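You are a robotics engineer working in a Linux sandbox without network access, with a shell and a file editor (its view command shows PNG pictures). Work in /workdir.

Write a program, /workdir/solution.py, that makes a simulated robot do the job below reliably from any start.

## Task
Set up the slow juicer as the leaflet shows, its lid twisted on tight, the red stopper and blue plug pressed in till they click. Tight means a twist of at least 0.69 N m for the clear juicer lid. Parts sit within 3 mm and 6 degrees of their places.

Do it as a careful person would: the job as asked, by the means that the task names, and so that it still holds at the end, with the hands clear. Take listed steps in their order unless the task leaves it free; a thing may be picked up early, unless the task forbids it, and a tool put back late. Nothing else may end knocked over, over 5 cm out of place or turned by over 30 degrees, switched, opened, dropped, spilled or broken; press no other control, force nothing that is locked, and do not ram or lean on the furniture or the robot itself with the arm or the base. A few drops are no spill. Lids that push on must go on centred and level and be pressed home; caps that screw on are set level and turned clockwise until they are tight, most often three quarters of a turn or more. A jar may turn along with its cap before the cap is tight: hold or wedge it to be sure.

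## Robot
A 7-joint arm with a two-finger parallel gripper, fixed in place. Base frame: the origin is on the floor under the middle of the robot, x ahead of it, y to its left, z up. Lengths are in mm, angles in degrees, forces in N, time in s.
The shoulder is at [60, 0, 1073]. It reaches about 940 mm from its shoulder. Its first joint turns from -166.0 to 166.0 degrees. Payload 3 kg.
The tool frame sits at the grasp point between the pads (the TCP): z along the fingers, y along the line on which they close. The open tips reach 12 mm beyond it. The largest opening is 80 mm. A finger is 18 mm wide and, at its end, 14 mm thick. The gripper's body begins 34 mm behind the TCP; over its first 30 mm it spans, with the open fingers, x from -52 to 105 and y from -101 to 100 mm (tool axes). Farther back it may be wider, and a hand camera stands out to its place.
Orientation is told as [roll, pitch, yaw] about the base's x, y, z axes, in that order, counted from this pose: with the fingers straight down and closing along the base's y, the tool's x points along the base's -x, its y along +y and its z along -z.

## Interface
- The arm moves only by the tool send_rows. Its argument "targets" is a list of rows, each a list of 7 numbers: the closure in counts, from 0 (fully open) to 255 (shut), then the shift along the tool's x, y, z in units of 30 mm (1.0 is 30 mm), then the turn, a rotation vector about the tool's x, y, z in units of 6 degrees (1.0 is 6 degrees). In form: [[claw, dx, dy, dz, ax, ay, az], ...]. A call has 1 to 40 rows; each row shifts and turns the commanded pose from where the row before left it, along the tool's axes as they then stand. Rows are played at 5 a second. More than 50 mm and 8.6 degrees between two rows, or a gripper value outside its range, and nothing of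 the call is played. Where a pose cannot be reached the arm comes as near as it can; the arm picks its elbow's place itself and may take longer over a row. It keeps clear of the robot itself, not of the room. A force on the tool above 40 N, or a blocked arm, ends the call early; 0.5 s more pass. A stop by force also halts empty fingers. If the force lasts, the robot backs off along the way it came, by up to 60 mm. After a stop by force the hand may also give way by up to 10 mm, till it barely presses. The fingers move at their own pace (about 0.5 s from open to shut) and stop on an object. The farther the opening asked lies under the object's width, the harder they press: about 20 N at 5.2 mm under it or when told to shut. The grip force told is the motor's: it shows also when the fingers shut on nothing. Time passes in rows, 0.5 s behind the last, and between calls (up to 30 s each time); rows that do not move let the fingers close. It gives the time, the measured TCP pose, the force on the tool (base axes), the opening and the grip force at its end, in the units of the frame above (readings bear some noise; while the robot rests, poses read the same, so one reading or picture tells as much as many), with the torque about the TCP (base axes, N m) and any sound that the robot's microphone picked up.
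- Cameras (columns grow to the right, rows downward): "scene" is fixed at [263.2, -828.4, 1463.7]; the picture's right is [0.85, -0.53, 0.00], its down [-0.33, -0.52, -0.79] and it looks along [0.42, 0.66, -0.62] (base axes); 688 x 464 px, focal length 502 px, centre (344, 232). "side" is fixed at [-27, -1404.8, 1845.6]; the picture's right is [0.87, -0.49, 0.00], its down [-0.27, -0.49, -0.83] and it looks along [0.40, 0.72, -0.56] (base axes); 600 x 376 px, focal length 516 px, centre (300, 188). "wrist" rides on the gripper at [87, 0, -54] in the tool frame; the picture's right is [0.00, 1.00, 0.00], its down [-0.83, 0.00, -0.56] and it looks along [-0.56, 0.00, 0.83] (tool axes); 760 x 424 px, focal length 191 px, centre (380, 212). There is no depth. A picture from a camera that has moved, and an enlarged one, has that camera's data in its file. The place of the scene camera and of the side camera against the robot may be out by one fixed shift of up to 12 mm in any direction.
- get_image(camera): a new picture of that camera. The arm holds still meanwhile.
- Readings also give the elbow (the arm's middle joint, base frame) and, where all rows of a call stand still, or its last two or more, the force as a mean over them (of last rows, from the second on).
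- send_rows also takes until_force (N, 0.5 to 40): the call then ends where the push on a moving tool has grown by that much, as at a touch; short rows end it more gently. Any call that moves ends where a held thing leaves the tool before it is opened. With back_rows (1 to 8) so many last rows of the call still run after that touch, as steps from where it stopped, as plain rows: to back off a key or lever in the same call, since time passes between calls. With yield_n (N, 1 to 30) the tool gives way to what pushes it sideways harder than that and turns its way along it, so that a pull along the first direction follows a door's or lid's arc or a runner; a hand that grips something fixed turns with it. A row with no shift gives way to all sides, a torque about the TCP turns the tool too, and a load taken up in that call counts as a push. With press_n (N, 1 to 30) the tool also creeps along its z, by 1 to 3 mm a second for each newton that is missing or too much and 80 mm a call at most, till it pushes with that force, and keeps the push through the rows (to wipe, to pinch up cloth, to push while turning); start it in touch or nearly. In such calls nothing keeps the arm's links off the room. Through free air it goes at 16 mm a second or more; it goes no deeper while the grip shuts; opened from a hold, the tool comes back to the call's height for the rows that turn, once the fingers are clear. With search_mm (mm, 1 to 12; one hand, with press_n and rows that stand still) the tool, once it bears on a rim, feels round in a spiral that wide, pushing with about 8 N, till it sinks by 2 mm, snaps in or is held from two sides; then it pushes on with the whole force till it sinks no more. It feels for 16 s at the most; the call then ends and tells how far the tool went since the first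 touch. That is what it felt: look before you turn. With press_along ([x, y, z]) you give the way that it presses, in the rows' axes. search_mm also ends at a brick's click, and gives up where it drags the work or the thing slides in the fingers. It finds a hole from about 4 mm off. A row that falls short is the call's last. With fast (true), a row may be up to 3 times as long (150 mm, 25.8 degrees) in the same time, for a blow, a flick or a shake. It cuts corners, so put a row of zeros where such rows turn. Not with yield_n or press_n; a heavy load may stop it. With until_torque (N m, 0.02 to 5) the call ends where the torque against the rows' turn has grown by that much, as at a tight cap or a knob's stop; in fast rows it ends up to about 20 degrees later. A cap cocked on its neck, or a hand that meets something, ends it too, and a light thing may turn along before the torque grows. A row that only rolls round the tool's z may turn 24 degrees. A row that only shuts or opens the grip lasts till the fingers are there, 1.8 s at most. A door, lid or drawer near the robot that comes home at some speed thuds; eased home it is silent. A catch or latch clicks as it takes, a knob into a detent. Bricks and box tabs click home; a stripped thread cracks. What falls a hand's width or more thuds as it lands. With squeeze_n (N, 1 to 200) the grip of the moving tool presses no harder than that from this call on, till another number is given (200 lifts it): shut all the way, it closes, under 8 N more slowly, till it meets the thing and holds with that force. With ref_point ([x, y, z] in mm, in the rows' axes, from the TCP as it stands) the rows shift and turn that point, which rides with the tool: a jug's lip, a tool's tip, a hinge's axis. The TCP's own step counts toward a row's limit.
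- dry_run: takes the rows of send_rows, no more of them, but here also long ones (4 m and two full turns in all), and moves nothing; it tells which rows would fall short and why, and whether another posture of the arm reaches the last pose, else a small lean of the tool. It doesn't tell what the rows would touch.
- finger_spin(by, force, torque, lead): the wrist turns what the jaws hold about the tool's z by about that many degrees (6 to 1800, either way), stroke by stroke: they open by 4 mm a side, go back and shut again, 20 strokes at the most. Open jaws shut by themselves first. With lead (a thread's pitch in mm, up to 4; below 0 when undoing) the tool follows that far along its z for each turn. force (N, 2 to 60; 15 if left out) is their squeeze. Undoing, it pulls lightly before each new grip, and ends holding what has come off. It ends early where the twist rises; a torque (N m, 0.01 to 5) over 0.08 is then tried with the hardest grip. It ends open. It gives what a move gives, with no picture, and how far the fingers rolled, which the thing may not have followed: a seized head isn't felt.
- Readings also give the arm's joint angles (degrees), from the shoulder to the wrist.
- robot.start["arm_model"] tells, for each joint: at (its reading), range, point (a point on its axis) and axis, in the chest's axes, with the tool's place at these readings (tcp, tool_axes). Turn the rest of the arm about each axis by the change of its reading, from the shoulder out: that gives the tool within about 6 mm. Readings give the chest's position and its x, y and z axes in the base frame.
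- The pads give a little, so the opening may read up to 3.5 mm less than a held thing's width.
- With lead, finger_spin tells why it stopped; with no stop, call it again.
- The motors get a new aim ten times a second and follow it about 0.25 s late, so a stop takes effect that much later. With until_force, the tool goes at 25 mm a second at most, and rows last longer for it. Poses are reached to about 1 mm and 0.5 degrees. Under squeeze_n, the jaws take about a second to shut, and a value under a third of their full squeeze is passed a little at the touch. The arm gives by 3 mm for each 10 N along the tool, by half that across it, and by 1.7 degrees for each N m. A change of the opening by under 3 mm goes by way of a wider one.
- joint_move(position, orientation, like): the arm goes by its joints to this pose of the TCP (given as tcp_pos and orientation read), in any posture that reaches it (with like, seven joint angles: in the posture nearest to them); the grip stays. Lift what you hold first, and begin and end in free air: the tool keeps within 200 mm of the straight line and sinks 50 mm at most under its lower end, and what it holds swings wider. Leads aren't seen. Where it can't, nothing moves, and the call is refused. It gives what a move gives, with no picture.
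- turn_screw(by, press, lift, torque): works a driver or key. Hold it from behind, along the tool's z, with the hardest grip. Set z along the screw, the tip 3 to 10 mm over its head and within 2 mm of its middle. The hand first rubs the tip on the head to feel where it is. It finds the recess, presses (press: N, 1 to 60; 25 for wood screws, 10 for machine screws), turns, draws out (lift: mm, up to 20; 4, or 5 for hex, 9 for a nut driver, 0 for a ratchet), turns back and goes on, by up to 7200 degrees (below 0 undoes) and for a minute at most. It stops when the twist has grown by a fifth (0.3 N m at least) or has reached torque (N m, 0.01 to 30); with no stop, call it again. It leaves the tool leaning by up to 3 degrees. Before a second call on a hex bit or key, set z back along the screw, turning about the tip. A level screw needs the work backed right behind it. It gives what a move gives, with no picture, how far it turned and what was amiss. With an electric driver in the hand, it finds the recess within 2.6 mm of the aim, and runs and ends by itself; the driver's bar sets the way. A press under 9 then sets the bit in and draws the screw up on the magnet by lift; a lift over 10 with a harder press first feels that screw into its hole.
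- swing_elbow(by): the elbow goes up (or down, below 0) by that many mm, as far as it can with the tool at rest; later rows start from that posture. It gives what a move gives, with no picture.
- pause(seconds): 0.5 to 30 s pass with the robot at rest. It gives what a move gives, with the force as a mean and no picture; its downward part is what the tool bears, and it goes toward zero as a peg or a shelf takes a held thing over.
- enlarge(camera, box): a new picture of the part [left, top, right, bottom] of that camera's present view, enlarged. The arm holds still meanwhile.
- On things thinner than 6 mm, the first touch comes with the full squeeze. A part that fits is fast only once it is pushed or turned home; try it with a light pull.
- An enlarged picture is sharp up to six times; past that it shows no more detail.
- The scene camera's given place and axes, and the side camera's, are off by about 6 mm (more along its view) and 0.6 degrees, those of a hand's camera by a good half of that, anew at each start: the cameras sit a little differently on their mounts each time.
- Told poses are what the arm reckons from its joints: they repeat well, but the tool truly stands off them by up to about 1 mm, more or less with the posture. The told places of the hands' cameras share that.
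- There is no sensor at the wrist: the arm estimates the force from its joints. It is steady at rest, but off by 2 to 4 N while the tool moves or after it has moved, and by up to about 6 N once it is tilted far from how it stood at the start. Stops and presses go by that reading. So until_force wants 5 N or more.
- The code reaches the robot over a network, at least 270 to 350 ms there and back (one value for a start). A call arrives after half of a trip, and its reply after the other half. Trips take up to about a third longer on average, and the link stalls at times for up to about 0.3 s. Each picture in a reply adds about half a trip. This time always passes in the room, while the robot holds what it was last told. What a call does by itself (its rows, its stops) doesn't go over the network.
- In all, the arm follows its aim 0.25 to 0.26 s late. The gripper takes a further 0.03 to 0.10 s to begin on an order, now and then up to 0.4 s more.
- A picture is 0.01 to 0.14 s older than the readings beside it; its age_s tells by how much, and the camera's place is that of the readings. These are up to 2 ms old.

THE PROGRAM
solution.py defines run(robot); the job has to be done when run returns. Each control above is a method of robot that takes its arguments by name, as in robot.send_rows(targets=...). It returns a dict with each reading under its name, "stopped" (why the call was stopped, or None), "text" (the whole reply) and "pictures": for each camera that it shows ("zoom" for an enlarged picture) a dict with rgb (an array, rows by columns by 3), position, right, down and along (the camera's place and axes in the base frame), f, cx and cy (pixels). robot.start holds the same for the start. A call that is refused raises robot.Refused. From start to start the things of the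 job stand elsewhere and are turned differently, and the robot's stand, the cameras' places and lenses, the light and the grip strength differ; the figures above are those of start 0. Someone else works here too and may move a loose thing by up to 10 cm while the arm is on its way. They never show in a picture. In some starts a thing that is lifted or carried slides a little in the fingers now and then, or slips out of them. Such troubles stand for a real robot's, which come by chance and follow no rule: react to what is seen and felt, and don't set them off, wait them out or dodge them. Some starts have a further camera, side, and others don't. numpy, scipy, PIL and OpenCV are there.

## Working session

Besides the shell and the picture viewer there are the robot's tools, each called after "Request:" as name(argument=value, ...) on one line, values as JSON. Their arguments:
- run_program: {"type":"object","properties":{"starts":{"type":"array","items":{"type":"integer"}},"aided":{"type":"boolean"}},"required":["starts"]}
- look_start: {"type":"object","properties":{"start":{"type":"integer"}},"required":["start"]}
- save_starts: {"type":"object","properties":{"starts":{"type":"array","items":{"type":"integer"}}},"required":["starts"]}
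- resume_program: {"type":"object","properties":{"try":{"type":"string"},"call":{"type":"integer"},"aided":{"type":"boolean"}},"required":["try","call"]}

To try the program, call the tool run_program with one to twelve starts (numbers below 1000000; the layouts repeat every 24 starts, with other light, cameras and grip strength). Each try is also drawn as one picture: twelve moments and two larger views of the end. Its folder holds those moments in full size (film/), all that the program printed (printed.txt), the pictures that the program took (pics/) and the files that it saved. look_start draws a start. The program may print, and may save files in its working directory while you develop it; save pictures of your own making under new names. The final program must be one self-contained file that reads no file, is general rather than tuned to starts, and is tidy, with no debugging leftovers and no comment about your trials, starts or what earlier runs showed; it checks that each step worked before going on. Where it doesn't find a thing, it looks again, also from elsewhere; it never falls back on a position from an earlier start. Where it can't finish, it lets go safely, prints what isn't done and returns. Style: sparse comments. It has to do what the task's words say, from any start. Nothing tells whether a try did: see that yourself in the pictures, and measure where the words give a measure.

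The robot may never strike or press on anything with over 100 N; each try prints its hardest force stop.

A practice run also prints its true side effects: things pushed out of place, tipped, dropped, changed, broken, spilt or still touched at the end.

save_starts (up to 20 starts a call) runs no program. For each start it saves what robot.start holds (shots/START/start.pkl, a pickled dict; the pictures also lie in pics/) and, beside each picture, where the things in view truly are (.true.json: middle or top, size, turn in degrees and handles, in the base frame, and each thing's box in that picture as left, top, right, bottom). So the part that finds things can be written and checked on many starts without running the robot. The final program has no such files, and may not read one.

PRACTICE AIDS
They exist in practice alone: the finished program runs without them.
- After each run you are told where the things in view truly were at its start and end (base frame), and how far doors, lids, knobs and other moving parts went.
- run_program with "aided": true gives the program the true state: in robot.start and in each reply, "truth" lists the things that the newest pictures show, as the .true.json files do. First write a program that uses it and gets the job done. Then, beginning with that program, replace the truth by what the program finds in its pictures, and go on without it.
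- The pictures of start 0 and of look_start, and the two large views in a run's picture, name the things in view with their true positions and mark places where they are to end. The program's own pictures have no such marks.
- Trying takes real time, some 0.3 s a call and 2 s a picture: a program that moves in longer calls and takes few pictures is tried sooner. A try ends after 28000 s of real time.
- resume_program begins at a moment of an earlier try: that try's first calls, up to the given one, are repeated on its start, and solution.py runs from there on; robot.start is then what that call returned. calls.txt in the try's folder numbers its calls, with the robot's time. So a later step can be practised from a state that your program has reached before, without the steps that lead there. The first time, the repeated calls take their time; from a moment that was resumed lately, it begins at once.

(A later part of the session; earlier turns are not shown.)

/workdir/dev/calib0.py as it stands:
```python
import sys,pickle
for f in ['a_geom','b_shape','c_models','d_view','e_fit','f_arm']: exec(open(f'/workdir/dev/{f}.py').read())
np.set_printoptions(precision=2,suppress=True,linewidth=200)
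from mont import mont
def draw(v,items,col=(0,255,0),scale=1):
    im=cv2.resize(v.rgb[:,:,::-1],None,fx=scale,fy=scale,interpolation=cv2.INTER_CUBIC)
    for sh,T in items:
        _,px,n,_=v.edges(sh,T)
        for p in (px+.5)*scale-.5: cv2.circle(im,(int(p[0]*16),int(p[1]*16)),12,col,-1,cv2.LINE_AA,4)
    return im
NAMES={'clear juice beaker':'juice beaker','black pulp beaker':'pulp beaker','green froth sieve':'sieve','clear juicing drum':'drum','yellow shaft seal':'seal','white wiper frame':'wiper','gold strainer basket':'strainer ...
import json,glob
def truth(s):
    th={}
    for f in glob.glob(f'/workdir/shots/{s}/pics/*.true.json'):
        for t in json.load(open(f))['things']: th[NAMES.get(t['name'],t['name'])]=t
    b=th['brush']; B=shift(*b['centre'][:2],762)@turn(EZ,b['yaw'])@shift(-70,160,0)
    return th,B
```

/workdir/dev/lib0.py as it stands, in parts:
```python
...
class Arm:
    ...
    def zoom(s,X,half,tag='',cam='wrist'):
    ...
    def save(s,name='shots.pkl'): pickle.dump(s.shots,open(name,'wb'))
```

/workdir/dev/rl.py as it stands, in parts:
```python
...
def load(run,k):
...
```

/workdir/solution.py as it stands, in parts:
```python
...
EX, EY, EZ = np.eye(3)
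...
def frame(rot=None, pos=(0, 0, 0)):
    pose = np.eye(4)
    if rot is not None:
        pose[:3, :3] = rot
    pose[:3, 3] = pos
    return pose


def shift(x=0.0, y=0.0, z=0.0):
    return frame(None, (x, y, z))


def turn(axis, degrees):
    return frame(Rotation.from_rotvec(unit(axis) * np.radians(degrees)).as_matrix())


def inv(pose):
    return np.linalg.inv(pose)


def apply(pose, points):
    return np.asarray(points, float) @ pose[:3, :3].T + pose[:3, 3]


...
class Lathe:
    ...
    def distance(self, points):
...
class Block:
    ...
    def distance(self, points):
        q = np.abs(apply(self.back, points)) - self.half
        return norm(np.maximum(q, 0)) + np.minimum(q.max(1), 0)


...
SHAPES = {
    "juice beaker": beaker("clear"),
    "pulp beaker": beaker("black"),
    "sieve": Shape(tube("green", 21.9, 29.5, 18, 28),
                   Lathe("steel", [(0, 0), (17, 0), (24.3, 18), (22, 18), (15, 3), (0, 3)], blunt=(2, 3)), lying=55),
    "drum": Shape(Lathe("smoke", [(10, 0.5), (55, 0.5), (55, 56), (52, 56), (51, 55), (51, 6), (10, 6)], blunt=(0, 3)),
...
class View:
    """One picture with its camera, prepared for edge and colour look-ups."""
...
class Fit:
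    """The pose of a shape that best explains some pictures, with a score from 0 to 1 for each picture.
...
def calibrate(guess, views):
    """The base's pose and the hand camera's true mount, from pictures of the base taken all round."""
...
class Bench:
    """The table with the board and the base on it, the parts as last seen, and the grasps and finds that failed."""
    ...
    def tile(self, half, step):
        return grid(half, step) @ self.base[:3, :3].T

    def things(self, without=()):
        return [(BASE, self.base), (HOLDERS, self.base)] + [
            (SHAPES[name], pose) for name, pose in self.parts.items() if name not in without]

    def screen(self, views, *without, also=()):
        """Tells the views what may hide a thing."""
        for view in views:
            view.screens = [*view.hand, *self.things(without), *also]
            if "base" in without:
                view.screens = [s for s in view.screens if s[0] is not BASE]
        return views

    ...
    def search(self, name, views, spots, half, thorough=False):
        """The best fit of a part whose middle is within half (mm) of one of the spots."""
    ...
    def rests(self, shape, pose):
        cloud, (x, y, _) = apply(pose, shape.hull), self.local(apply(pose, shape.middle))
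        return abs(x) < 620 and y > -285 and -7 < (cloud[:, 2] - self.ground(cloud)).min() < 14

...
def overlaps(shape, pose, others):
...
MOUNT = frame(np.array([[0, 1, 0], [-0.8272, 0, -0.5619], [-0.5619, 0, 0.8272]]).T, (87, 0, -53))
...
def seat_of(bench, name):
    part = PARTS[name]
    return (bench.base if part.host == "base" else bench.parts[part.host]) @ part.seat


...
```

Request:
run_program(starts=[20,21,22,23,120,122,123,124,125,126,127,128], aided=false)

```text
start 20: the program ran to its end; ended at 749 s after 340 calls; force stops 0; side effects: none; picture: runs/049_start20/film.png
truly, at the start (base frame, mm): clear juice beaker middle [290.0, 349.0, 786.0], turned -55.0 degrees; black pulp beaker middle [731.0, 87.0, 787.0], turned -53.0 degrees; green froth sieve middle [561.0, 214.0, 776.0], turned -45.0 degrees; clear juicing drum middle [323.0, 792.0, 790.0], turned -157.0 degrees; yellow shaft seal middle [537.0, 144.0, 768.0], turned -31.0 degrees; white wiper frame middle [155.0, 556.0, 794.0], turned -132.0 degrees; gold strainer basket middle [260.0, 477.0, 800.0], turned 173.0 degrees; brown auger middle [520.0, 288.0, 805.0], turned 144.0 degrees; red hopper middle [862.0, 204.0, 777.0], turned -33.0 degrees; black pusher middle [643.0, 162.0, 801.0], turned 27.0 degrees; orange cleaning brush middle [444.0, 317.0, 818.0], turned -45.0 degrees; clear juicer lid middle [698.0, 291.0, 810.0], turned 116.0 degrees; red spout stopper middle [419.0, 286.0, 774.0], turned -99.0 degrees; blue pulp plug middle [460.0, 228.0, 774.0], turned -180.0 degrees
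truly, at the end (base frame, mm): clear juice beaker middle [436.0, 552.0, 799.0], turned -65.0 degrees; black pulp beaker middle [580.0, 408.0, 799.0], turned -116.0 degrees; green froth sieve middle [436.0, 553.0, 824.0], turned 85.0 degrees; clear juicing drum middle [507.0, 481.0, 870.0], turned -47.0 degrees; yellow shaft seal middle [508.0, 480.0, 854.0], turned 99.0 degrees; white wiper frame middle [508.0, 481.0, 880.0], turned 132.0 degrees; gold strainer basket middle [508.0, 480.0, 886.0], turned -8.0 degrees; brown auger middle [508.0, 479.0, 903.0], turned 77.0 degrees; red hopper middle [508.0, 480.0, 991.0], turned -61.0 degrees; black pusher middle [509.0, 480.0, 989.0], turned -3.0 degrees; orange cleaning brush middle [518.0, 394.0, 826.0], turned -65.0 degrees; clear juicer lid middle [508.0, 480.0, 936.0], turned -105.0 degrees; red spout stopper middle [448.0, 544.0, 888.0], turned -121.0 degrees; blue pulp plug middle [567.0, 418.0, 889.0], turned -123.0 degrees; juicer motor base middle [508.0, 479.0, 820.0], turned -45.0 degrees; beige prep board middle [465.0, 437.0, 767.0], turned -45.0 degrees
The juicer is set up.

start 21: the program ran to its end; ended at 670 s after 310 calls; force stops 0; side effects: none; picture: runs/049_start21/film.png
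truly, at the start (base frame, mm): clear juice beaker middle [262.0, 361.0, 791.0], turned -59.0 degrees; black pulp beaker middle [778.0, -143.0, 779.0], turned -31.0 degrees; green froth sieve middle [600.0, 63.0, 776.0], turned -138.0 degrees; clear juicing drum middle [391.0, 668.0, 790.0], turned -64.0 degrees; yellow shaft seal middle [325.0, 316.0, 768.0], turned -171.0 degrees; white wiper frame middle [182.0, 556.0, 792.0], turned -35.0 degrees; gold strainer basket middle [351.0, 424.0, 800.0], turned -154.0 degrees; brown auger middle [500.0, 95.0, 805.0], turned -69.0 degrees; red hopper middle [854.0, 51.0, 783.0], turned 74.0 degrees; black pusher middle [655.0, -26.0, 801.0], turned 131.0 degrees; orange cleaning brush middle [515.0, 175.0, 818.0], turned -45.0 degrees; clear juicer lid middle [761.0, 198.0, 810.0], turned -45.0 degrees; red spout stopper middle [576.0, 163.0, 774.0], turned -67.0 degrees; blue pulp plug middle [431.0, 177.0, 774.0], turned 94.0 degrees; juicer motor base middle [578.0, 338.0, 820.0], turned -45.0 degrees; beige prep board middle [536.0, 296.0, 767.0], turned -45.0 degrees
truly, at the end (base frame, mm): clear juice beaker middle [507.0, 410.0, 799.0], turned -29.0 degrees; black pulp beaker middle [650.0, 267.0, 799.0], turned -12.0 degrees; green froth sieve middle [507.0, 411.0, 824.0], turned 12.0 degrees; clear juicing drum middle [578.0, 339.0, 870.0], turned -47.0 degrees; yellow shaft seal middle [578.0, 338.0, 854.0], turned -54.0 degrees; white wiper frame middle [578.0, 337.0, 880.0], turned 132.0 degrees; gold strainer basket middle [578.0, 338.0, 886.0], turned -66.0 degrees; brown auger middle [579.0, 338.0, 903.0], turned -43.0 degrees; red hopper middle [579.0, 339.0, 991.0], turned 67.0 degrees; black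 pusher middle [579.0, 339.0, 989.0], turned -147.0 degrees; orange cleaning brush middle [589.0, 251.0, 826.0], turned -95.0 degrees; clear juicer lid middle [578.0, 338.0, 936.0], turned -120.0 degrees; red spout stopper middle [518.0, 403.0, 888.0], turned -119.0 degrees; blue pulp plug middle [637.0, 275.0, 889.0], turned -129.0 degrees; juicer motor base middle [578.0, 338.0, 820.0], turned -45.0 degrees; beige prep board middle [536.0, 296.0, 767.0], turned -45.0 degrees
The juicer is set up.

start 22: the program ran to its end; ended at 553 s after 230 calls; force stops 0; side effects: none; picture: runs/049_start22/film.png
truly, at the start (base frame, mm): clear juice beaker middle [321.0, 388.0, 786.0], turned -168.0 degrees; black pulp beaker middle [741.0, 164.0, 791.0], turned 53.0 degrees; green froth sieve middle [620.0, 276.0, 776.0], turned -54.0 degrees; clear juicing drum middle [430.0, 799.0, 788.0], turned -60.0 degrees; yellow shaft seal middle [497.0, 225.0, 764.0], turned -83.0 degrees; white wiper frame middle [157.0, 701.0, 794.0], turned 109.0 degrees; gold strainer basket middle [321.0, 610.0, 800.0], turned -66.0 degrees; brown auger middle [605.0, 151.0, 805.0], turned 50.0 degrees; red hopper middle [894.0, 212.0, 771.0], turned -100.0 degrees; black pusher middle [720.0, 23.0, 775.0], turned -137.0 degrees; orange cleaning brush middle [479.0, 352.0, 818.0], turned -45.0 degrees; clear juicer lid middle [762.0, 355.0, 810.0], turned 61.0 degrees; red spout stopper middle [414.0, 298.0, 762.0], turned -137.0 degrees; blue pulp plug middle [243.0, 510.0, 774.0], turned 123.0 degrees
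truly, at the end (base frame, mm): clear juice beaker middle [472.0, 587.0, 799.0], turned -86.0 degrees; black pulp beaker middle [615.0, 443.0, 799.0], turned 63.0 degrees; green froth sieve middle [472.0, 587.0, 824.0], turned 6.0 degrees; clear juicing drum middle [542.0, 516.0, 870.0], turned -46.0 degrees; yellow shaft seal middle [543.0, 515.0, 854.0], turned -158.0 degrees; white wiper frame middle [263.0, 578.0, 812.0], turned 127.0 degrees; gold strainer basket middle [321.0, 610.0, 800.0], turned -66.0 degrees; brown auger middle [605.0, 151.0, 805.0], turned 50.0 degrees; red hopper middle [894.0, 212.0, 771.0], turned -100.0 degrees; black pusher middle [720.0, 23.0, 775.0], turned -137.0 degrees; orange cleaning brush middle [479.0, 352.0, 818.0], turned -45.0 degrees; clear juicer lid middle [762.0, 355.0, 810.0], turned 61.0 degrees; red spout stopper middle [482.0, 579.0, 888.0], turned -48.0 degrees; blue pulp plug middle [603.0, 454.0, 888.0], turned -127.0 degrees
Stopped, as the wiper was not found. Not done: wiper, strainer, auger, lid, hopper, pusher, brush.

start 23: the program ran to its end; ended at 771 s after 340 calls; force stops 0; side effects: none; picture: runs/049_start23/film.png
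truly, at the start (base frame, mm): clear juice beaker middle [86.0, 441.0, 791.0], turned 17.0 degrees; black pulp beaker middle [484.0, 534.0, 791.0], turned -56.0 degrees; green froth sieve middle [560.0, 726.0, 776.0], turned 2.0 degrees; clear juicing drum middle [2.0, 782.0, 787.0], turned 91.0 degrees; yellow shaft seal middle [318.0, 540.0, 768.0], turned 57.0 degrees; white wiper frame middle [-189.0, 585.0, 794.0], turned 142.0 degrees; gold strainer basket middle [-8.0, 503.0, 800.0], turned 0.0 degrees; brown auger middle [180.0, 423.0, 805.0], turned 78.0 degrees; red hopper middle [656.0, 560.0, 779.0], turned -171.0 degrees; black pusher middle [680.0, 419.0, 789.0], turned 30.0 degrees; orange cleaning brush middle [290.0, 488.0, 818.0], turned 0.0 degrees; clear juicer lid middle [448.0, 678.0, 810.0], turned 0.0 degrees; red spout stopper middle [409.0, 531.0, 774.0], turned -66.0 degrees; blue pulp plug middle [-49.0, 618.0, 774.0], turned 101.0 degrees
truly, at the end (base frame, mm): clear juice beaker middle [119.0, 648.0, 799.0], turned -175.0 degrees; black pulp beaker middle [323.0, 648.0, 799.0], turned -66.0 degrees; green froth sieve middle [119.0, 648.0, 824.0], turned -78.0 degrees; clear juicing drum middle [219.0, 648.0, 870.0], turned -1.0 degrees; yellow shaft seal middle [220.0, 648.0, 854.0], turned 96.0 degrees; white wiper frame middle [219.0, 648.0, 880.0], turned 178.0 degrees; gold strainer basket middle [219.0, 648.0, 886.0], turned -50.0 degrees; brown auger middle [220.0, 648.0, 903.0], turned 112.0 degrees; red hopper middle [219.0, 648.0, 991.0], turned -64.0 degrees; black pusher middle [220.0, 648.0, 989.0], turned -150.0 degrees; orange cleaning brush middle [288.0, 594.0, 826.0], turned -50.0 degrees; clear juicer lid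 middle [220.0, 648.0, 936.0], turned 82.0 degrees; red spout stopper middle [132.0, 650.0, 888.0], turned -37.0 degrees; blue pulp plug middle [305.0, 646.0, 888.0], turned 129.0 degrees; juicer motor base middle [220.0, 648.0, 820.0], turned 0.0 degrees; beige prep board middle [220.0, 588.0, 767.0], turned 0.0 degrees
The juicer is set up.

start 120: the program ran to its end; ended at 706 s after 313 calls; force stops 0; side effects: none; picture: runs/049_start120/film.png
truly, at the start (base frame, mm): clear juice beaker middle [593.0, 52.0, 791.0], turned -90.0 degrees; black pulp beaker middle [660.0, -509.0, 786.0], turned 139.0 degrees; green froth sieve middle [555.0, -488.0, 776.0], turned 4.0 degrees; clear juicing drum middle [818.0, 229.0, 790.0], turned 156.0 degrees; yellow shaft seal middle [634.0, -36.0, 768.0], turned 158.0 degrees; white wiper frame middle [609.0, 342.0, 794.0], turned -111.0 degrees; gold strainer basket middle [572.0, 180.0, 800.0], turned 136.0 degrees; brown auger middle [589.0, -216.0, 805.0], turned -163.0 degrees; red hopper middle [777.0, -459.0, 783.0], turned -60.0 degrees; black pusher middle [598.0, -371.0, 801.0], turned 12.0 degrees; orange cleaning brush middle [588.0, -140.0, 818.0], turned -90.0 degrees; clear juicer lid middle [751.0, -285.0, 810.0], turned -4.0 degrees; red spout stopper middle [502.0, 41.0, 762.0], turned 159.0 degrees; blue pulp plug middle [552.0, -101.0, 774.0], turned 124.0 degrees; beige prep board middle [688.0, -70.0, 767.0], turned -90.0 degrees; juicer motor base middle [748.0, -70.0, 820.0], turned -90.0 degrees
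truly, at the end (base frame, mm): clear juice beaker middle [748.0, 32.0, 799.0], turned -1.0 degrees; black pulp beaker middle [749.0, -172.0, 799.0], turned -103.0 degrees; green froth sieve middle [748.0, 32.0, 824.0], turned 5.0 degrees; clear juicing drum middle [749.0, -69.0, 870.0], turned -90.0 degrees; yellow shaft seal middle [748.0, -70.0, 854.0], turned 175.0 degrees; white wiper frame middle [748.0, -71.0, 880.0], turned 88.0 degrees; gold strainer basket middle [748.0, -70.0, 886.0], turned -45.0 degrees; brown auger middle [748.0, -70.0, 903.0], turned -83.0 degrees; red hopper middle [749.0, -70.0, 991.0], turned -88.0 degrees; black pusher middle [749.0, -70.0, 989.0], turned -16.0 degrees; orange cleaning brush middle [694.0, -138.0, 826.0], turned -140.0 degrees; clear juicer lid middle [749.0, -70.0, 936.0], turned 135.0 degrees; red spout stopper middle [749.0, 18.0, 888.0], turned -100.0 degrees; blue pulp plug middle [748.0, -156.0, 889.0], turned 133.0 degrees; juicer motor base middle [748.0, -70.0, 820.0], turned -90.0 degrees; beige prep board middle [688.0, -70.0, 767.0], turned -90.0 degrees
The juicer is set up.

start 122: the program ran to its end; ended at 717 s after 329 calls; force stops 0; side effects: none; picture: runs/049_start122/film.png
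truly, at the start (base frame, mm): clear juice beaker middle [419.0, 279.0, 791.0], turned -19.0 degrees; black pulp beaker middle [786.0, -119.0, 779.0], turned -30.0 degrees; green froth sieve middle [691.0, -76.0, 776.0], turned -7.0 degrees; clear juicing drum middle [472.0, 644.0, 786.0], turned 159.0 degrees; yellow shaft seal middle [174.0, 404.0, 763.0], turned 71.0 degrees; white wiper frame middle [223.0, 572.0, 794.0], turned -75.0 degrees; gold strainer basket middle [334.0, 421.0, 800.0], turned -24.0 degrees; brown auger middle [614.0, -12.0, 805.0], turned -139.0 degrees; red hopper middle [847.0, 91.0, 783.0], turned -45.0 degrees; black pusher middle [895.0, 0.0, 789.0], turned 48.0 degrees; orange cleaning brush middle [515.0, 175.0, 818.0], turned -45.0 degrees; clear juicer lid middle [756.0, 179.0, 810.0], turned -145.0 degrees; red spout stopper middle [753.0, 32.0, 774.0], turned -149.0 degrees; blue pulp plug middle [666.0, 445.0, 762.0], turned 149.0 degrees; juicer motor base middle [578.0, 338.0, 820.0], turned -45.0 degrees; beige prep board middle [536.0, 296.0, 767.0], turned -45.0 degrees
truly, at the end (base frame, mm): clear juice beaker middle [507.0, 410.0, 799.0], turned 52.0 degrees; black pulp beaker middle [650.0, 266.0, 799.0], turned 1.0 degrees; green froth sieve middle [508.0, 411.0, 824.0], turned -167.0 degrees; clear juicing drum middle [578.0, 339.0, 870.0], turned -47.0 degrees; yellow shaft seal middle [579.0, 338.0, 854.0], turned 147.0 degrees; white wiper frame middle [579.0, 338.0, 880.0], turned -46.0 degrees; gold strainer basket middle [579.0, 338.0, 886.0], turned 165.0 degrees; brown auger middle [579.0, 338.0, 903.0], turned -104.0 degrees; red hopper middle [579.0, 338.0, 991.0], turned -66.0 degrees; black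 pusher middle [579.0, 338.0, 989.0], turned -12.0 degrees; orange cleaning brush middle [588.0, 254.0, 827.0], turned -55.0 degrees; clear juicer lid middle [578.0, 339.0, 936.0], turned 134.0 degrees; red spout stopper middle [518.0, 403.0, 888.0], turned -81.0 degrees; blue pulp plug middle [637.0, 276.0, 889.0], turned -84.0 degrees; juicer motor base middle [579.0, 338.0, 820.0], turned -45.0 degrees; beige prep board middle [536.0, 296.0, 767.0], turned -45.0 degrees
The juicer is set up.

start 123: the program ran to its end; ended at 837 s after 354 calls; force stops 0; side effects: none; picture: runs/049_start123/film.png
truly, at the start (base frame, mm): clear juice beaker middle [418.0, 491.0, 791.0], turned -45.0 degrees; black pulp beaker middle [677.0, 146.0, 791.0], turned 120.0 degrees; green froth sieve middle [703.0, 283.0, 776.0], turned -170.0 degrees; clear juicing drum middle [469.0, 751.0, 790.0], turned 31.0 degrees; yellow shaft seal middle [361.0, 428.0, 763.0], turned 97.0 degrees; white wiper frame middle [215.0, 747.0, 790.0], turned 176.0 degrees; gold strainer basket middle [317.0, 524.0, 800.0], turned -126.0 degrees; brown auger middle [603.0, 313.0, 805.0], turned -45.0 degrees; red hopper middle [915.0, 229.0, 783.0], turned 124.0 degrees; black pusher middle [500.0, 308.0, 801.0], turned 33.0 degrees; orange cleaning brush middle [550.0, 352.0, 818.0], turned -45.0 degrees; clear juicer lid middle [796.0, 375.0, 810.0], turned -45.0 degrees; red spout stopper middle [595.0, 397.0, 774.0], turned -40.0 degrees; blue pulp plug middle [421.0, 390.0, 774.0], turned -161.0 degrees
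truly, at the end (base frame, mm): clear juice beaker middle [542.0, 587.0, 799.0], turned 125.0 degrees; black pulp beaker middle [686.0, 443.0, 799.0], turned 70.0 degrees; green froth sieve middle [542.0, 587.0, 824.0], turned 80.0 degrees; clear juicing drum middle [613.0, 515.0, 870.0], turned -46.0 degrees; yellow shaft seal middle [614.0, 515.0, 854.0], turned -140.0 degrees; white wiper frame middle [613.0, 515.0, 880.0], turned 133.0 degrees; gold strainer basket middle [613.0, 514.0, 886.0], turned 52.0 degrees; brown auger middle [614.0, 515.0, 903.0], turned 130.0 degrees; red hopper middle [614.0, 515.0, 991.0], turned 126.0 degrees; black pusher middle [614.0, 516.0, 989.0], turned -106.0 degrees; orange cleaning brush middle [624.0, 428.0, 826.0], turned -65.0 degrees; clear juicer lid middle [613.0, 515.0, 936.0], turned -76.0 degrees; red spout stopper middle [553.0, 579.0, 888.0], turned 58.0 degrees; blue pulp plug middle [672.0, 453.0, 889.0], turned -74.0 degrees; juicer motor base middle [614.0, 515.0, 820.0], turned -45.0 degrees; beige prep board middle [571.0, 472.0, 767.0], turned -45.0 degrees
The juicer is set up.

start 124: the program ran to its end; ended at 679 s after 312 calls; force stops 0; side effects: none; picture: runs/049_start124/film.png
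truly, at the start (base frame, mm): clear juice beaker middle [211.0, 356.0, 786.0], turned 54.0 degrees; black pulp beaker middle [779.0, -69.0, 779.0], turned -151.0 degrees; green froth sieve middle [535.0, 70.0, 776.0], turned 100.0 degrees; clear juicing drum middle [316.0, 689.0, 790.0], turned -98.0 degrees; yellow shaft seal middle [396.0, 354.0, 768.0], turned -21.0 degrees; white wiper frame middle [131.0, 538.0, 794.0], turned 114.0 degrees; gold strainer basket middle [296.0, 452.0, 800.0], turned 48.0 degrees; brown auger middle [543.0, 191.0, 805.0], turned 30.0 degrees; red hopper middle [851.0, 96.0, 783.0], turned 105.0 degrees; black pusher middle [704.0, 55.0, 801.0], turned -166.0 degrees; orange cleaning brush middle [479.0, 211.0, 818.0], turned -45.0 degrees; clear juicer lid middle [725.0, 233.0, 810.0], turned -45.0 degrees; red spout stopper middle [293.0, 349.0, 774.0], turned 76.0 degrees; blue pulp plug middle [472.0, 125.0, 774.0], turned 90.0 degrees; juicer motor base middle [543.0, 373.0, 820.0], turned -45.0 degrees; beige prep board middle [501.0, 331.0, 767.0], turned -45.0 degrees
truly, at the end (base frame, mm): clear juice beaker middle [471.0, 446.0, 799.0], turned 54.0 degrees; black pulp beaker middle [615.0, 302.0, 799.0], turned -151.0 degrees; green froth sieve middle [471.0, 446.0, 824.0], turned 20.0 degrees; clear juicing drum middle [542.0, 374.0, 870.0], turned -47.0 degrees; yellow shaft seal middle [543.0, 373.0, 854.0], turned 170.0 degrees; white wiper frame middle [542.0, 373.0, 880.0], turned 134.0 degrees; gold strainer basket middle [543.0, 373.0, 886.0], turned -43.0 degrees; brown auger middle [543.0, 373.0, 903.0], turned 129.0 degrees; red hopper middle [543.0, 374.0, 991.0], turned 56.0 degrees; black pusher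 middle [542.0, 373.0, 989.0], turned 145.0 degrees; orange cleaning brush middle [553.0, 287.0, 826.0], turned -95.0 degrees; clear juicer lid middle [542.0, 374.0, 936.0], turned 134.0 degrees; red spout stopper middle [482.0, 437.0, 888.0], turned -135.0 degrees; blue pulp plug middle [601.0, 311.0, 889.0], turned 168.0 degrees; juicer motor base middle [543.0, 373.0, 820.0], turned -45.0 degrees; beige prep board middle [501.0, 331.0, 767.0], turned -45.0 degrees
The juicer is set up.

start 125: the program ran to its end; ended at 681 s after 307 calls; force stops 0; side effects: none; picture: runs/049_start125/film.png
truly, at the start (base frame, mm): clear juice beaker middle [418.0, 421.0, 791.0], turned -45.0 degrees; black pulp beaker middle [867.0, 54.0, 779.0], turned 83.0 degrees; green froth sieve middle [667.0, 179.0, 776.0], turned -45.0 degrees; clear juicing drum middle [511.0, 736.0, 787.0], turned 15.0 degrees; yellow shaft seal middle [594.0, 257.0, 768.0], turned 30.0 degrees; white wiper frame middle [211.0, 602.0, 794.0], turned -63.0 degrees; gold strainer basket middle [327.0, 472.0, 800.0], turned -54.0 degrees; brown auger middle [629.0, 105.0, 805.0], turned 171.0 degrees; red hopper middle [895.0, 211.0, 783.0], turned -114.0 degrees; black pusher middle [767.0, 115.0, 801.0], turned -94.0 degrees; orange cleaning brush middle [550.0, 281.0, 818.0], turned -45.0 degrees; clear juicer lid middle [796.0, 304.0, 810.0], turned -45.0 degrees; red spout stopper middle [436.0, 536.0, 774.0], turned -158.0 degrees; blue pulp plug middle [718.0, 240.0, 774.0], turned -112.0 degrees
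truly, at the end (base frame, mm): clear juice beaker middle [543.0, 516.0, 799.0], turned 125.0 degrees; black pulp beaker middle [685.0, 372.0, 799.0], turned -138.0 degrees; green froth sieve middle [543.0, 517.0, 824.0], turned -95.0 degrees; clear juicing drum middle [613.0, 445.0, 870.0], turned -47.0 degrees; yellow shaft seal middle [614.0, 444.0, 854.0], turned -179.0 degrees; white wiper frame middle [615.0, 445.0, 880.0], turned 134.0 degrees; gold strainer basket middle [615.0, 444.0, 886.0], turned 125.0 degrees; brown auger middle [614.0, 444.0, 903.0], turned -158.0 degrees; red hopper middle [614.0, 444.0, 991.0], turned -133.0 degrees; black pusher middle [614.0, 444.0, 989.0], turned -164.0 degrees; orange cleaning brush middle [624.0, 357.0, 826.0], turned -95.0 degrees; clear juicer lid middle [614.0, 444.0, 936.0], turned -37.0 degrees; red spout stopper middle [554.0, 508.0, 888.0], turned 130.0 degrees; blue pulp plug middle [673.0, 382.0, 889.0], turned -35.0 degrees; juicer motor base middle [614.0, 444.0, 820.0], turned -45.0 degrees; beige prep board middle [571.0, 402.0, 767.0], turned -45.0 degrees
The juicer is set up.

start 126: the program ran to its end; ended at 794 s after 325 calls; force stops 0; side effects: none; picture: runs/049_start126/film.png
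truly, at the start (base frame, mm): clear juice beaker middle [286.0, 610.0, 791.0], turned 106.0 degrees; black pulp beaker middle [694.0, -30.0, 791.0], turned 48.0 degrees; green froth sieve middle [917.0, 22.0, 764.0], turned 132.0 degrees; clear juicing drum middle [450.0, 674.0, 790.0], turned 41.0 degrees; yellow shaft seal middle [648.0, 98.0, 768.0], turned -111.0 degrees; white wiper frame middle [204.0, 491.0, 794.0], turned -134.0 degrees; gold strainer basket middle [350.0, 432.0, 800.0], turned -45.0 degrees; brown auger middle [583.0, 161.0, 805.0], turned 153.0 degrees; red hopper middle [882.0, 126.0, 783.0], turned -45.0 degrees; black pusher middle [800.0, 8.0, 801.0], turned 118.0 degrees; orange cleaning brush middle [550.0, 211.0, 818.0], turned -45.0 degrees; clear juicer lid middle [740.0, 177.0, 810.0], turned -47.0 degrees; red spout stopper middle [402.0, 277.0, 774.0], turned 35.0 degrees; blue pulp plug middle [619.0, 232.0, 774.0], turned -155.0 degrees
truly, at the end (base frame, mm): clear juice beaker middle [542.0, 445.0, 799.0], turned -165.0 degrees; black pulp beaker middle [685.0, 302.0, 799.0], turned 39.0 degrees; green froth sieve middle [541.0, 446.0, 824.0], turned 102.0 degrees; clear juicing drum middle [613.0, 374.0, 870.0], turned -46.0 degrees; yellow shaft seal middle [614.0, 373.0, 854.0], turned -169.0 degrees; white wiper frame middle [613.0, 373.0, 880.0], turned 134.0 degrees; gold strainer basket middle [613.0, 373.0, 886.0], turned -124.0 degrees; brown auger middle [614.0, 373.0, 903.0], turned -98.0 degrees; red hopper middle [613.0, 374.0, 991.0], turned -96.0 degrees; black pusher middle [614.0, 373.0, 989.0], turned 128.0 degrees; orange cleaning brush middle [624.0, 287.0, 826.0], turned -55.0 degrees; clear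 juicer lid middle [613.0, 373.0, 936.0], turned -117.0 degrees; red spout stopper middle [552.0, 436.0, 888.0], turned -46.0 degrees; blue pulp plug middle [673.0, 311.0, 888.0], turned -86.0 degrees; juicer motor base middle [614.0, 373.0, 820.0], turned -45.0 degrees; beige prep board middle [571.0, 331.0, 767.0], turned -45.0 degrees
The juicer is set up.

start 127: the program ran to its end; ended at 754 s after 323 calls; force stops 0; side effects: none; picture: runs/049_start127/film.png
truly, at the start (base frame, mm): clear juice beaker middle [619.0, 479.0, 786.0], turned -33.0 degrees; black pulp beaker middle [901.0, -72.0, 779.0], turned -4.0 degrees; green froth sieve middle [571.0, 22.0, 776.0], turned 45.0 degrees; clear juicing drum middle [388.0, 583.0, 790.0], turned -148.0 degrees; yellow shaft seal middle [430.0, 181.0, 768.0], turned -103.0 degrees; white wiper frame middle [186.0, 486.0, 792.0], turned 95.0 degrees; gold strainer basket middle [310.0, 350.0, 800.0], turned 159.0 degrees; brown auger middle [721.0, -57.0, 805.0], turned 22.0 degrees; red hopper middle [813.0, -8.0, 783.0], turned 138.0 degrees; black pusher middle [928.0, 82.0, 801.0], turned 49.0 degrees; orange cleaning brush middle [550.0, 140.0, 818.0], turned -45.0 degrees; clear juicer lid middle [796.0, 163.0, 810.0], turned -45.0 degrees; red spout stopper middle [706.0, 124.0, 774.0], turned 162.0 degrees; blue pulp plug middle [681.0, 388.0, 774.0], turned -17.0 degrees
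truly, at the end (base frame, mm): clear juice beaker middle [542.0, 375.0, 799.0], turned -132.0 degrees; black pulp beaker middle [686.0, 231.0, 799.0], turned 166.0 degrees; green froth sieve middle [544.0, 375.0, 824.0], turned 165.0 degrees; clear juicing drum middle [613.0, 303.0, 870.0], turned -45.0 degrees; yellow shaft seal middle [614.0, 302.0, 854.0], turned -15.0 degrees; white wiper frame middle [614.0, 303.0, 880.0], turned 136.0 degrees; gold strainer basket middle [614.0, 303.0, 886.0], turned 50.0 degrees; brown auger middle [614.0, 303.0, 903.0], turned 24.0 degrees; red hopper middle [613.0, 302.0, 991.0], turned 114.0 degrees; black pusher middle [613.0, 302.0, 989.0], turned 155.0 degrees; orange cleaning brush middle [624.0, 216.0, 826.0], turned -55.0 degrees; clear juicer lid middle [613.0, 303.0, 936.0], turned 165.0 degrees; red spout stopper middle [551.0, 365.0, 888.0], turned -119.0 degrees; blue pulp plug middle [674.0, 241.0, 888.0], turned -68.0 degrees; juicer motor base middle [614.0, 303.0, 820.0], turned -45.0 degrees; beige prep board middle [571.0, 260.0, 767.0], turned -45.0 degrees
The juicer is set up.

start 128: the program ran to its end; ended at 760 s after 326 calls; force stops 0; side effects: none; picture: runs/049_start128/film.png
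truly, at the start (base frame, mm): clear juice beaker middle [369.0, 310.0, 791.0], turned -172.0 degrees; black pulp beaker middle [590.0, 50.0, 787.0], turned -92.0 degrees; green froth sieve middle [699.0, 5.0, 776.0], turned 66.0 degrees; clear juicing drum middle [486.0, 618.0, 790.0], turned 19.0 degrees; yellow shaft seal middle [436.0, 392.0, 768.0], turned 8.0 degrees; white wiper frame middle [233.0, 479.0, 794.0], turned 125.0 degrees; gold strainer basket middle [350.0, 432.0, 800.0], turned -45.0 degrees; brown auger middle [475.0, 192.0, 805.0], turned 90.0 degrees; red hopper middle [891.0, 17.0, 777.0], turned -61.0 degrees; black pusher middle [557.0, 140.0, 801.0], turned -124.0 degrees; orange cleaning brush middle [550.0, 211.0, 818.0], turned -45.0 degrees; clear juicer lid middle [794.0, 199.0, 810.0], turned 50.0 degrees; red spout stopper middle [531.0, 248.0, 774.0], turned 50.0 degrees; blue pulp plug middle [527.0, 322.0, 774.0], turned 41.0 degrees
truly, at the end (base frame, mm): clear juice beaker middle [542.0, 445.0, 799.0], turned -132.0 degrees; black pulp beaker middle [686.0, 302.0, 799.0], turned -145.0 degrees; green froth sieve middle [543.0, 444.0, 824.0], turned 95.0 degrees; clear juicing drum middle [613.0, 375.0, 870.0], turned -47.0 degrees; yellow shaft seal middle [614.0, 374.0, 854.0], turned 97.0 degrees; white wiper frame middle [614.0, 374.0, 880.0], turned -46.0 degrees; gold strainer basket middle [615.0, 374.0, 886.0], turned 142.0 degrees; brown auger middle [614.0, 373.0, 903.0], turned 142.0 degrees; red hopper middle [614.0, 374.0, 991.0], turned -82.0 degrees; black pusher middle [615.0, 374.0, 989.0], turned -54.0 degrees; orange cleaning brush middle [623.0, 287.0, 826.0], turned -65.0 degrees; clear juicer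 lid middle [614.0, 374.0, 936.0], turned -92.0 degrees; red spout stopper middle [554.0, 438.0, 888.0], turned -62.0 degrees; blue pulp plug middle [672.0, 311.0, 888.0], turned 128.0 degrees; juicer motor base middle [614.0, 373.0, 820.0], turned -45.0 degrees; beige prep board middle [571.0, 331.0, 767.0], turned -45.0 degrees
The juicer is set up.
```

View /workdir/runs/049_start22/film.png

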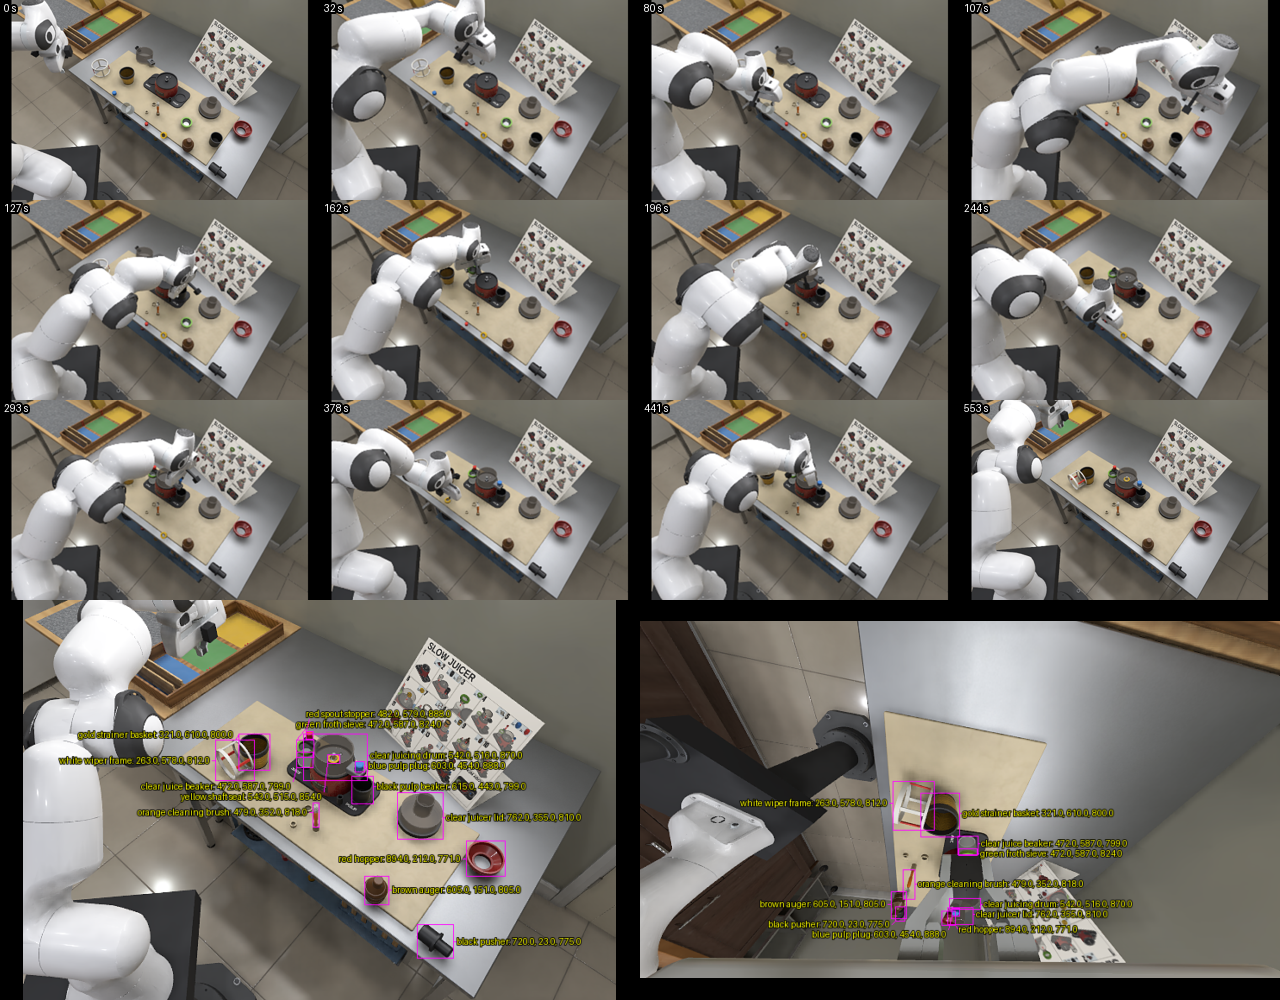

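```bash
cd /workdir/runs/049_start22; ls; ls pics | tail -50 | tr '\n' ' '; tail -70 calls.txt | cut -c1-200
```

```text
calls.txt
film
film.png
pics
printed.txt
solution.py
193_zoom.json 193_zoom.png 195_zoom.json 195_zoom.png 198_zoom.json 198_zoom.png 208_zoom.json 208_zoom.png 210_zoom.json 210_zoom.png 212_zoom.json 212_zoom.png 215_zoom.json 215_zoom.png 217_zoom.json 217_zoom.png 223_zoom.json 223_zoom.png 229_zoom.json 229_zoom.png 231_zoom.json 231_zoom.png 233_zoom.json 233_zoom.png 235_zoom.json 235_zoom.png 245_zoom.json 245_zoom.png 247_zoom.json 247_zoom.png 250_zoom.json 250_zoom.png 252_zoom.json 252_zoom.png 254_zoom.json 254_zoom.png 256_zoom.json 256_zoom.png 257_wrist.json 257_wrist.png 259_zoom.json 259_zoom.png 262_zoom.json 262_zoom.png 264_zoom.json 264_zoom.png 266_zoom.json 266_zoom.png 268_zoom.json 268_zoom.png 161 362.4 s send_rows
162 362.7 s enlarge
163 372.2 s send_rows
164 372.5 s enlarge
165 377.5 s send_rows
166 377.8 s enlarge
167 379.2 s send_rows
168 381.5 s send_rows
169 383.2 s send_rows
170 384.6 s send_rows
171 391.0 s send_rows
172 393.2 s send_rows
173 395.4 s send_rows
174 397.8 s joint_move
175 398.1 s enlarge
176 400.3 s send_rows
177 400.6 s enlarge
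178 403.2 s send_rows
179 403.5 s enlarge
180 419.1 s send_rows
181 419.4 s enlarge
182 424.2 s send_rows
183 424.5 s enlarge
184 425.9 s send_rows
185 428.3 s send_rows
186 430.1 s send_rows
187 431.5 s send_rows
188 434.1 s send_rows
189 434.4 s enlarge
190 437.7 s send_rows
191 439.9 s send_rows
192 441.5 s send_rows
193 443.1 s send_rows
194 443.4 s enlarge
195 447.6 s send_rows
196 447.9 s enlarge
197 455.2 s send_rows
198 455.6 s enlarge
199 458.8 s send_rows
200 459.1 s enlarge
201 460.9 s send_rows
202 463.3 s send_rows
203 464.6 s send_rows
204 466.0 s send_rows
205 470.2 s send_rows
206 472.4 s send_rows
207 475.9 s send_rows
208 477.8 s joint_move
209 478.1 s enlarge
210 480.4 s send_rows
211 480.7 s enlarge
212 495.5 s send_rows
213 495.8 s enlarge
214 498.3 s send_rows
215 498.6 s enlarge
216 500.8 s send_rows
217 501.1 s enlarge
218 503.3 s send_rows
219 503.7 s enlarge
220 504.3 s get_image
221 507.0 s send_rows
222 507.3 s enlarge
223 540.7 s send_rows
224 541.0 s enlarge
225 543.6 s send_rows
226 544.0 s enlarge
227 549.2 s send_rows
228 549.6 s enlarge
229 552.3 s send_rows
230 552.6 s enlarge
```

```bash
cd /workdir/runs/049_start22; cat pics/247_zoom.json | head -c 900; echo; python3 - <<'E'
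from PIL import Image
ids=[229,231,233,235,245,247,250,252,254,262,264,268]
ims=[Image.open(f'pics/{i}_zoom.png').convert('RGB') for i in ids]
w,h=ims[0].size; print(w,h)
W,H=w*2//3,h*2//3
o=Image.new('RGB',(W*3,H*4))
for k,im in enumerate(ims): o.paste(im.resize((W,H)),((k%3)*W,(k//3)*H))
o.save('/workdir/pics/a.png')
E
cat /workdir/dev/z_debug.py; cat /workdir/dev/x4.py; cat /workdir/dev/rl.py
```

```text
{"position": [368.5, 423.0, 1144.9], "right": [-0.7107, 0.7035, 0.0019], "down": [0.5801, 0.5846, 0.5672], "along": [0.3979, 0.4042, -0.8236], "f": 303.2, "cx": 380.0, "cy": 336.7, "age_s": 0.044}
760 424


_LOG=open('log.txt','w'); _SHOTS=[]; _N=[0]
np.set_printoptions(precision=1,suppress=True,linewidth=200)
def dbg(*a):
    print(*[round(float(x),2) if isinstance(x,(float,np.floating)) else x for x in a],file=_LOG,flush=True)
def dbg_reply(arm,r):
    _N[0]=r.get('t',0)
    extra=[l for l in r.get('text','').split('\n') if l.strip() and not any(l.startswith(k) for k in ('t:','tcp_pos','orientation','ft_force','torque:','grip_width','gripper_force','joint angles','elbow','chest','joints allow'))]
    dbg('    .',r.get('t'),'p',r['tcp_pos'],'F',r['ft_force'],'T',r.get('torque'),'w',r['grip_width'],r['gripper_force'],'|',' / '.join(extra)[:300])
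def dbg_pose(P,ref):
    q=inv(ref)@P
    return f"d={q[:3,3]} tilt={angle(q[:3,2],EZ):.1f} yaw={heading(q[:3,0]):.1f}"
def dbg_view(tag,v,items=()):
    import pickle
    im=v.rgb[:,:,::-1].copy()
    for sh,T in items:
        for p in v.edges(sh,T)[1]: cv2.circle(im,(int(p[0]*16),int(p[1]*16)),12,(0,255,0),-1,cv2.LINE_AA,4)
    n=f"v{len(_SHOTS):03d}_{tag.replace(' ','_')}"; _SHOTS.append(n)
    cv2.imwrite(n+'.jpg',im,[1,85])
    dbg('  view',n,'#',getattr(v,'number',None))
_META=[]
def dbg_meta(job,v):
    import pickle
    _META.append(dict(tool=v.tool,mount=job.arm.mount,f=v.f,cx=v.centre[0]+.5,cy=v.centre[1]+.5,width=job.arm.width,held=job.held,in_hand=job.in_hand,t=_N[0],
        base=job.bench and job.bench.base,leaflet=job.bench and job.bench.leaflet,parts=job.bench and dict(job.bench.parts),loose=list(job.loose)))
    pickle.dump(_META,open('meta.pkl','wb')); v.number=len(_META)-1
def dbg_resume(robot,run,k):
    import pickle
    m=pickle.load(open(f'/workdir/runs/{run}/meta.pkl','rb'))[k]
    job=Job(robot); job.bench=Bench(m['base'],m['leaflet'],m['parts']); job.arm.mount=m['mount']; job.loose=m['loose']
    job.held,job.in_hand=m['held'],m['in_hand']; job.arm.claw=255. if m['held'] else max(0.,255*(1-job.arm.width/80))
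    return job
def dbg_scene(robot,tag,point,half=60,cam='scene'):
    v=View(robot.get_image(camera=cam)['pictures'][cam]); x,y=v.project(np.array(point))[0]
    z=robot.enlarge(camera=cam,box=[int(x-half),int(y-half*.67),int(x+half),int(y+half*.67)])['pictures']['zoom']
    dbg_view(tag,View(z))
def _go(job):
    job.learn_bench=lambda:[]; job.survey_all=job.survey
    real=job.find_all; s=job.survey
    def once():
        job.survey=s; return []
    job.survey=once; job.find_all=lambda v:None
    try:
        job.set_up(); print("set up",job.lid_tight)
    except (Stuck,Trouble) as t: print("stopped",t,job.loose)
def run(robot):
    job=dbg_resume(robot,'043_start97',76)
    _go(job)
from calib0 import *
exec(open('g_plan.py').read())
def load(run,k):
    run=glob.glob(f'/workdir/runs/{run}*')[0]
    m=pickle.load(open(run+'/meta.pkl','rb'))[k]
    f=sorted(glob.glob(run+'/pics/*zoom*.png'))[k]
    rgb=cv2.imread(f)[:,:,::-1]
    v=View(dict(rgb=rgb,f=m['f'],cx=m['cx'],cy=m['cy'],right=EX,down=EY,along=EZ,position=EZ),m['tool'],m['mount'])
    v.hand=[(hand_shape(m['width']),m['tool'])]
    return v,m
```

View /workdir/pics/a.png

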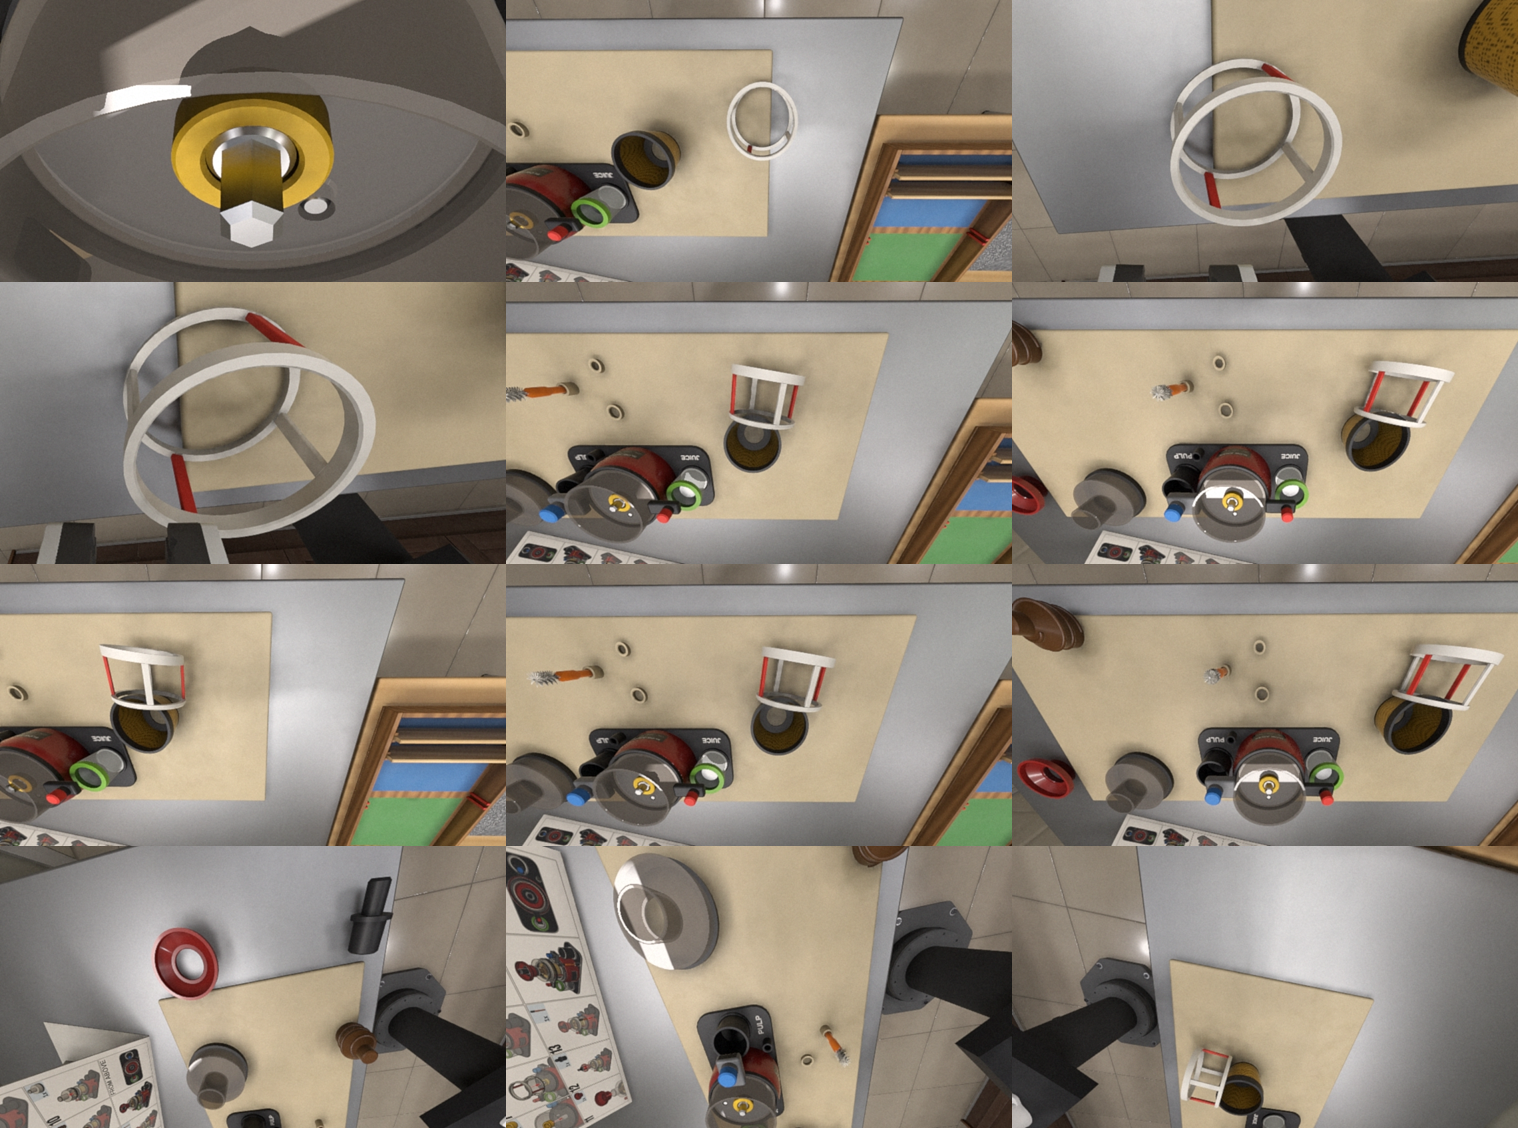

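```bash
cd /workdir/dev; ls ../runs/049_start22/pics/*.png | xargs -n1 basename | head -16 | tr '\n' ' '; cat > t50.py <<'E'
import json,glob,sys,time
src=open('/workdir/solution.py').read()
exec(src)
np.set_printoptions(precision=1,suppress=True,linewidth=200)
def loadv(run,n,mount=MOUNT):
    f=glob.glob(f'/workdir/runs/{run}/pics/{n:03d}_*.png')[0]
    j=json.load(open(f[:-3]+'json')); j['rgb']=cv2.imread(f)[:,:,::-1]
    R=np.array([j['right'],j['down'],j['along']]).T; R=Rotation.from_matrix(R).as_matrix()
    tool=frame(R,j['position'])@inv(MOUNT)
    v=View(j,tool,mount); v.hand=[]
    return v
def setup(run,guess):
    ns=sorted(int(f.split('/')[-1][:3]) for f in glob.glob(f'/workdir/runs/{run}/pics/*zoom.png'))
    vs=[loadv(run,n) for n in ns[:4]]
    base,mount=calibrate(guess,vs)
    return base,mount,ns
if __name__=='__main__':
    run='049_start22'
    base,mount,ns=setup(run,shift(543,515,762)@turn(EZ,-45))
    print(base[:3,3],mount[:3,3])
    bench=Bench(base,base@shift(170,240,-12))
    bench.parts['strainer']=shift(321,610,762)
    for n in ('juice beaker','pulp beaker','sieve','drum'): bench.parts[n]=seat_of(bench,n)
    views=[loadv(run,n,mount) for n in (245,247)]
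    sh=SHAPES['wiper']; spot=np.array([263,578,812.])
    bench.screen(views,'wiper')
    for a in range(0,360,20):
        pose=shift(*spot)@turn(EZ,a)@turn(EY,90)@shift(*-sh.middle)
        f=Fit(sh.core,pose,views,6)
        if f.score>0.25:
            pts=apply(inv(bench.parts['strainer'])@f.pose,sh.core.hull)
            print(a,round(f.score,2),round(f.spread,3),apply(f.pose,sh.middle),f.pose[:3,2]*100,bench.rests(sh.core,f.pose),overlaps(sh.core,f.pose,bench.things(['wiper'])),SHAPES['strainer'].distance(pts).min())
    t=time.time()
    f=bench.search('wiper',views,spot+bench.tile(100,100),50,True)
    print(f and (f.score,apply(f.pose,sh.middle),f.pose[:3,2]),time.time()-t)
E
python3 t50.py
```

```text
000_scene.png 000_side.png 000_wrist.png 003_zoom.png 005_zoom.png 008_zoom.png 010_zoom.png 013_zoom.png 015_zoom.png 018_zoom.png 020_zoom.png 021_wrist.png 024_zoom.png 027_zoom.png 029_zoom.png 032_zoom.png [542.3 513.6 762. ] [ 86.5  -2.9 -47.2]
40 0.27 0.035 [263.2 577.9 814. ] [79.3 60.7 -4.9] True False 2.9881512141465834
220 0.51 0.044 [262.  576.6 811.5] [-80.1 -59.9  -0.3] True False 2.2228540316598
None 4.918229818344116xargs: basename: terminated by signal 13
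```

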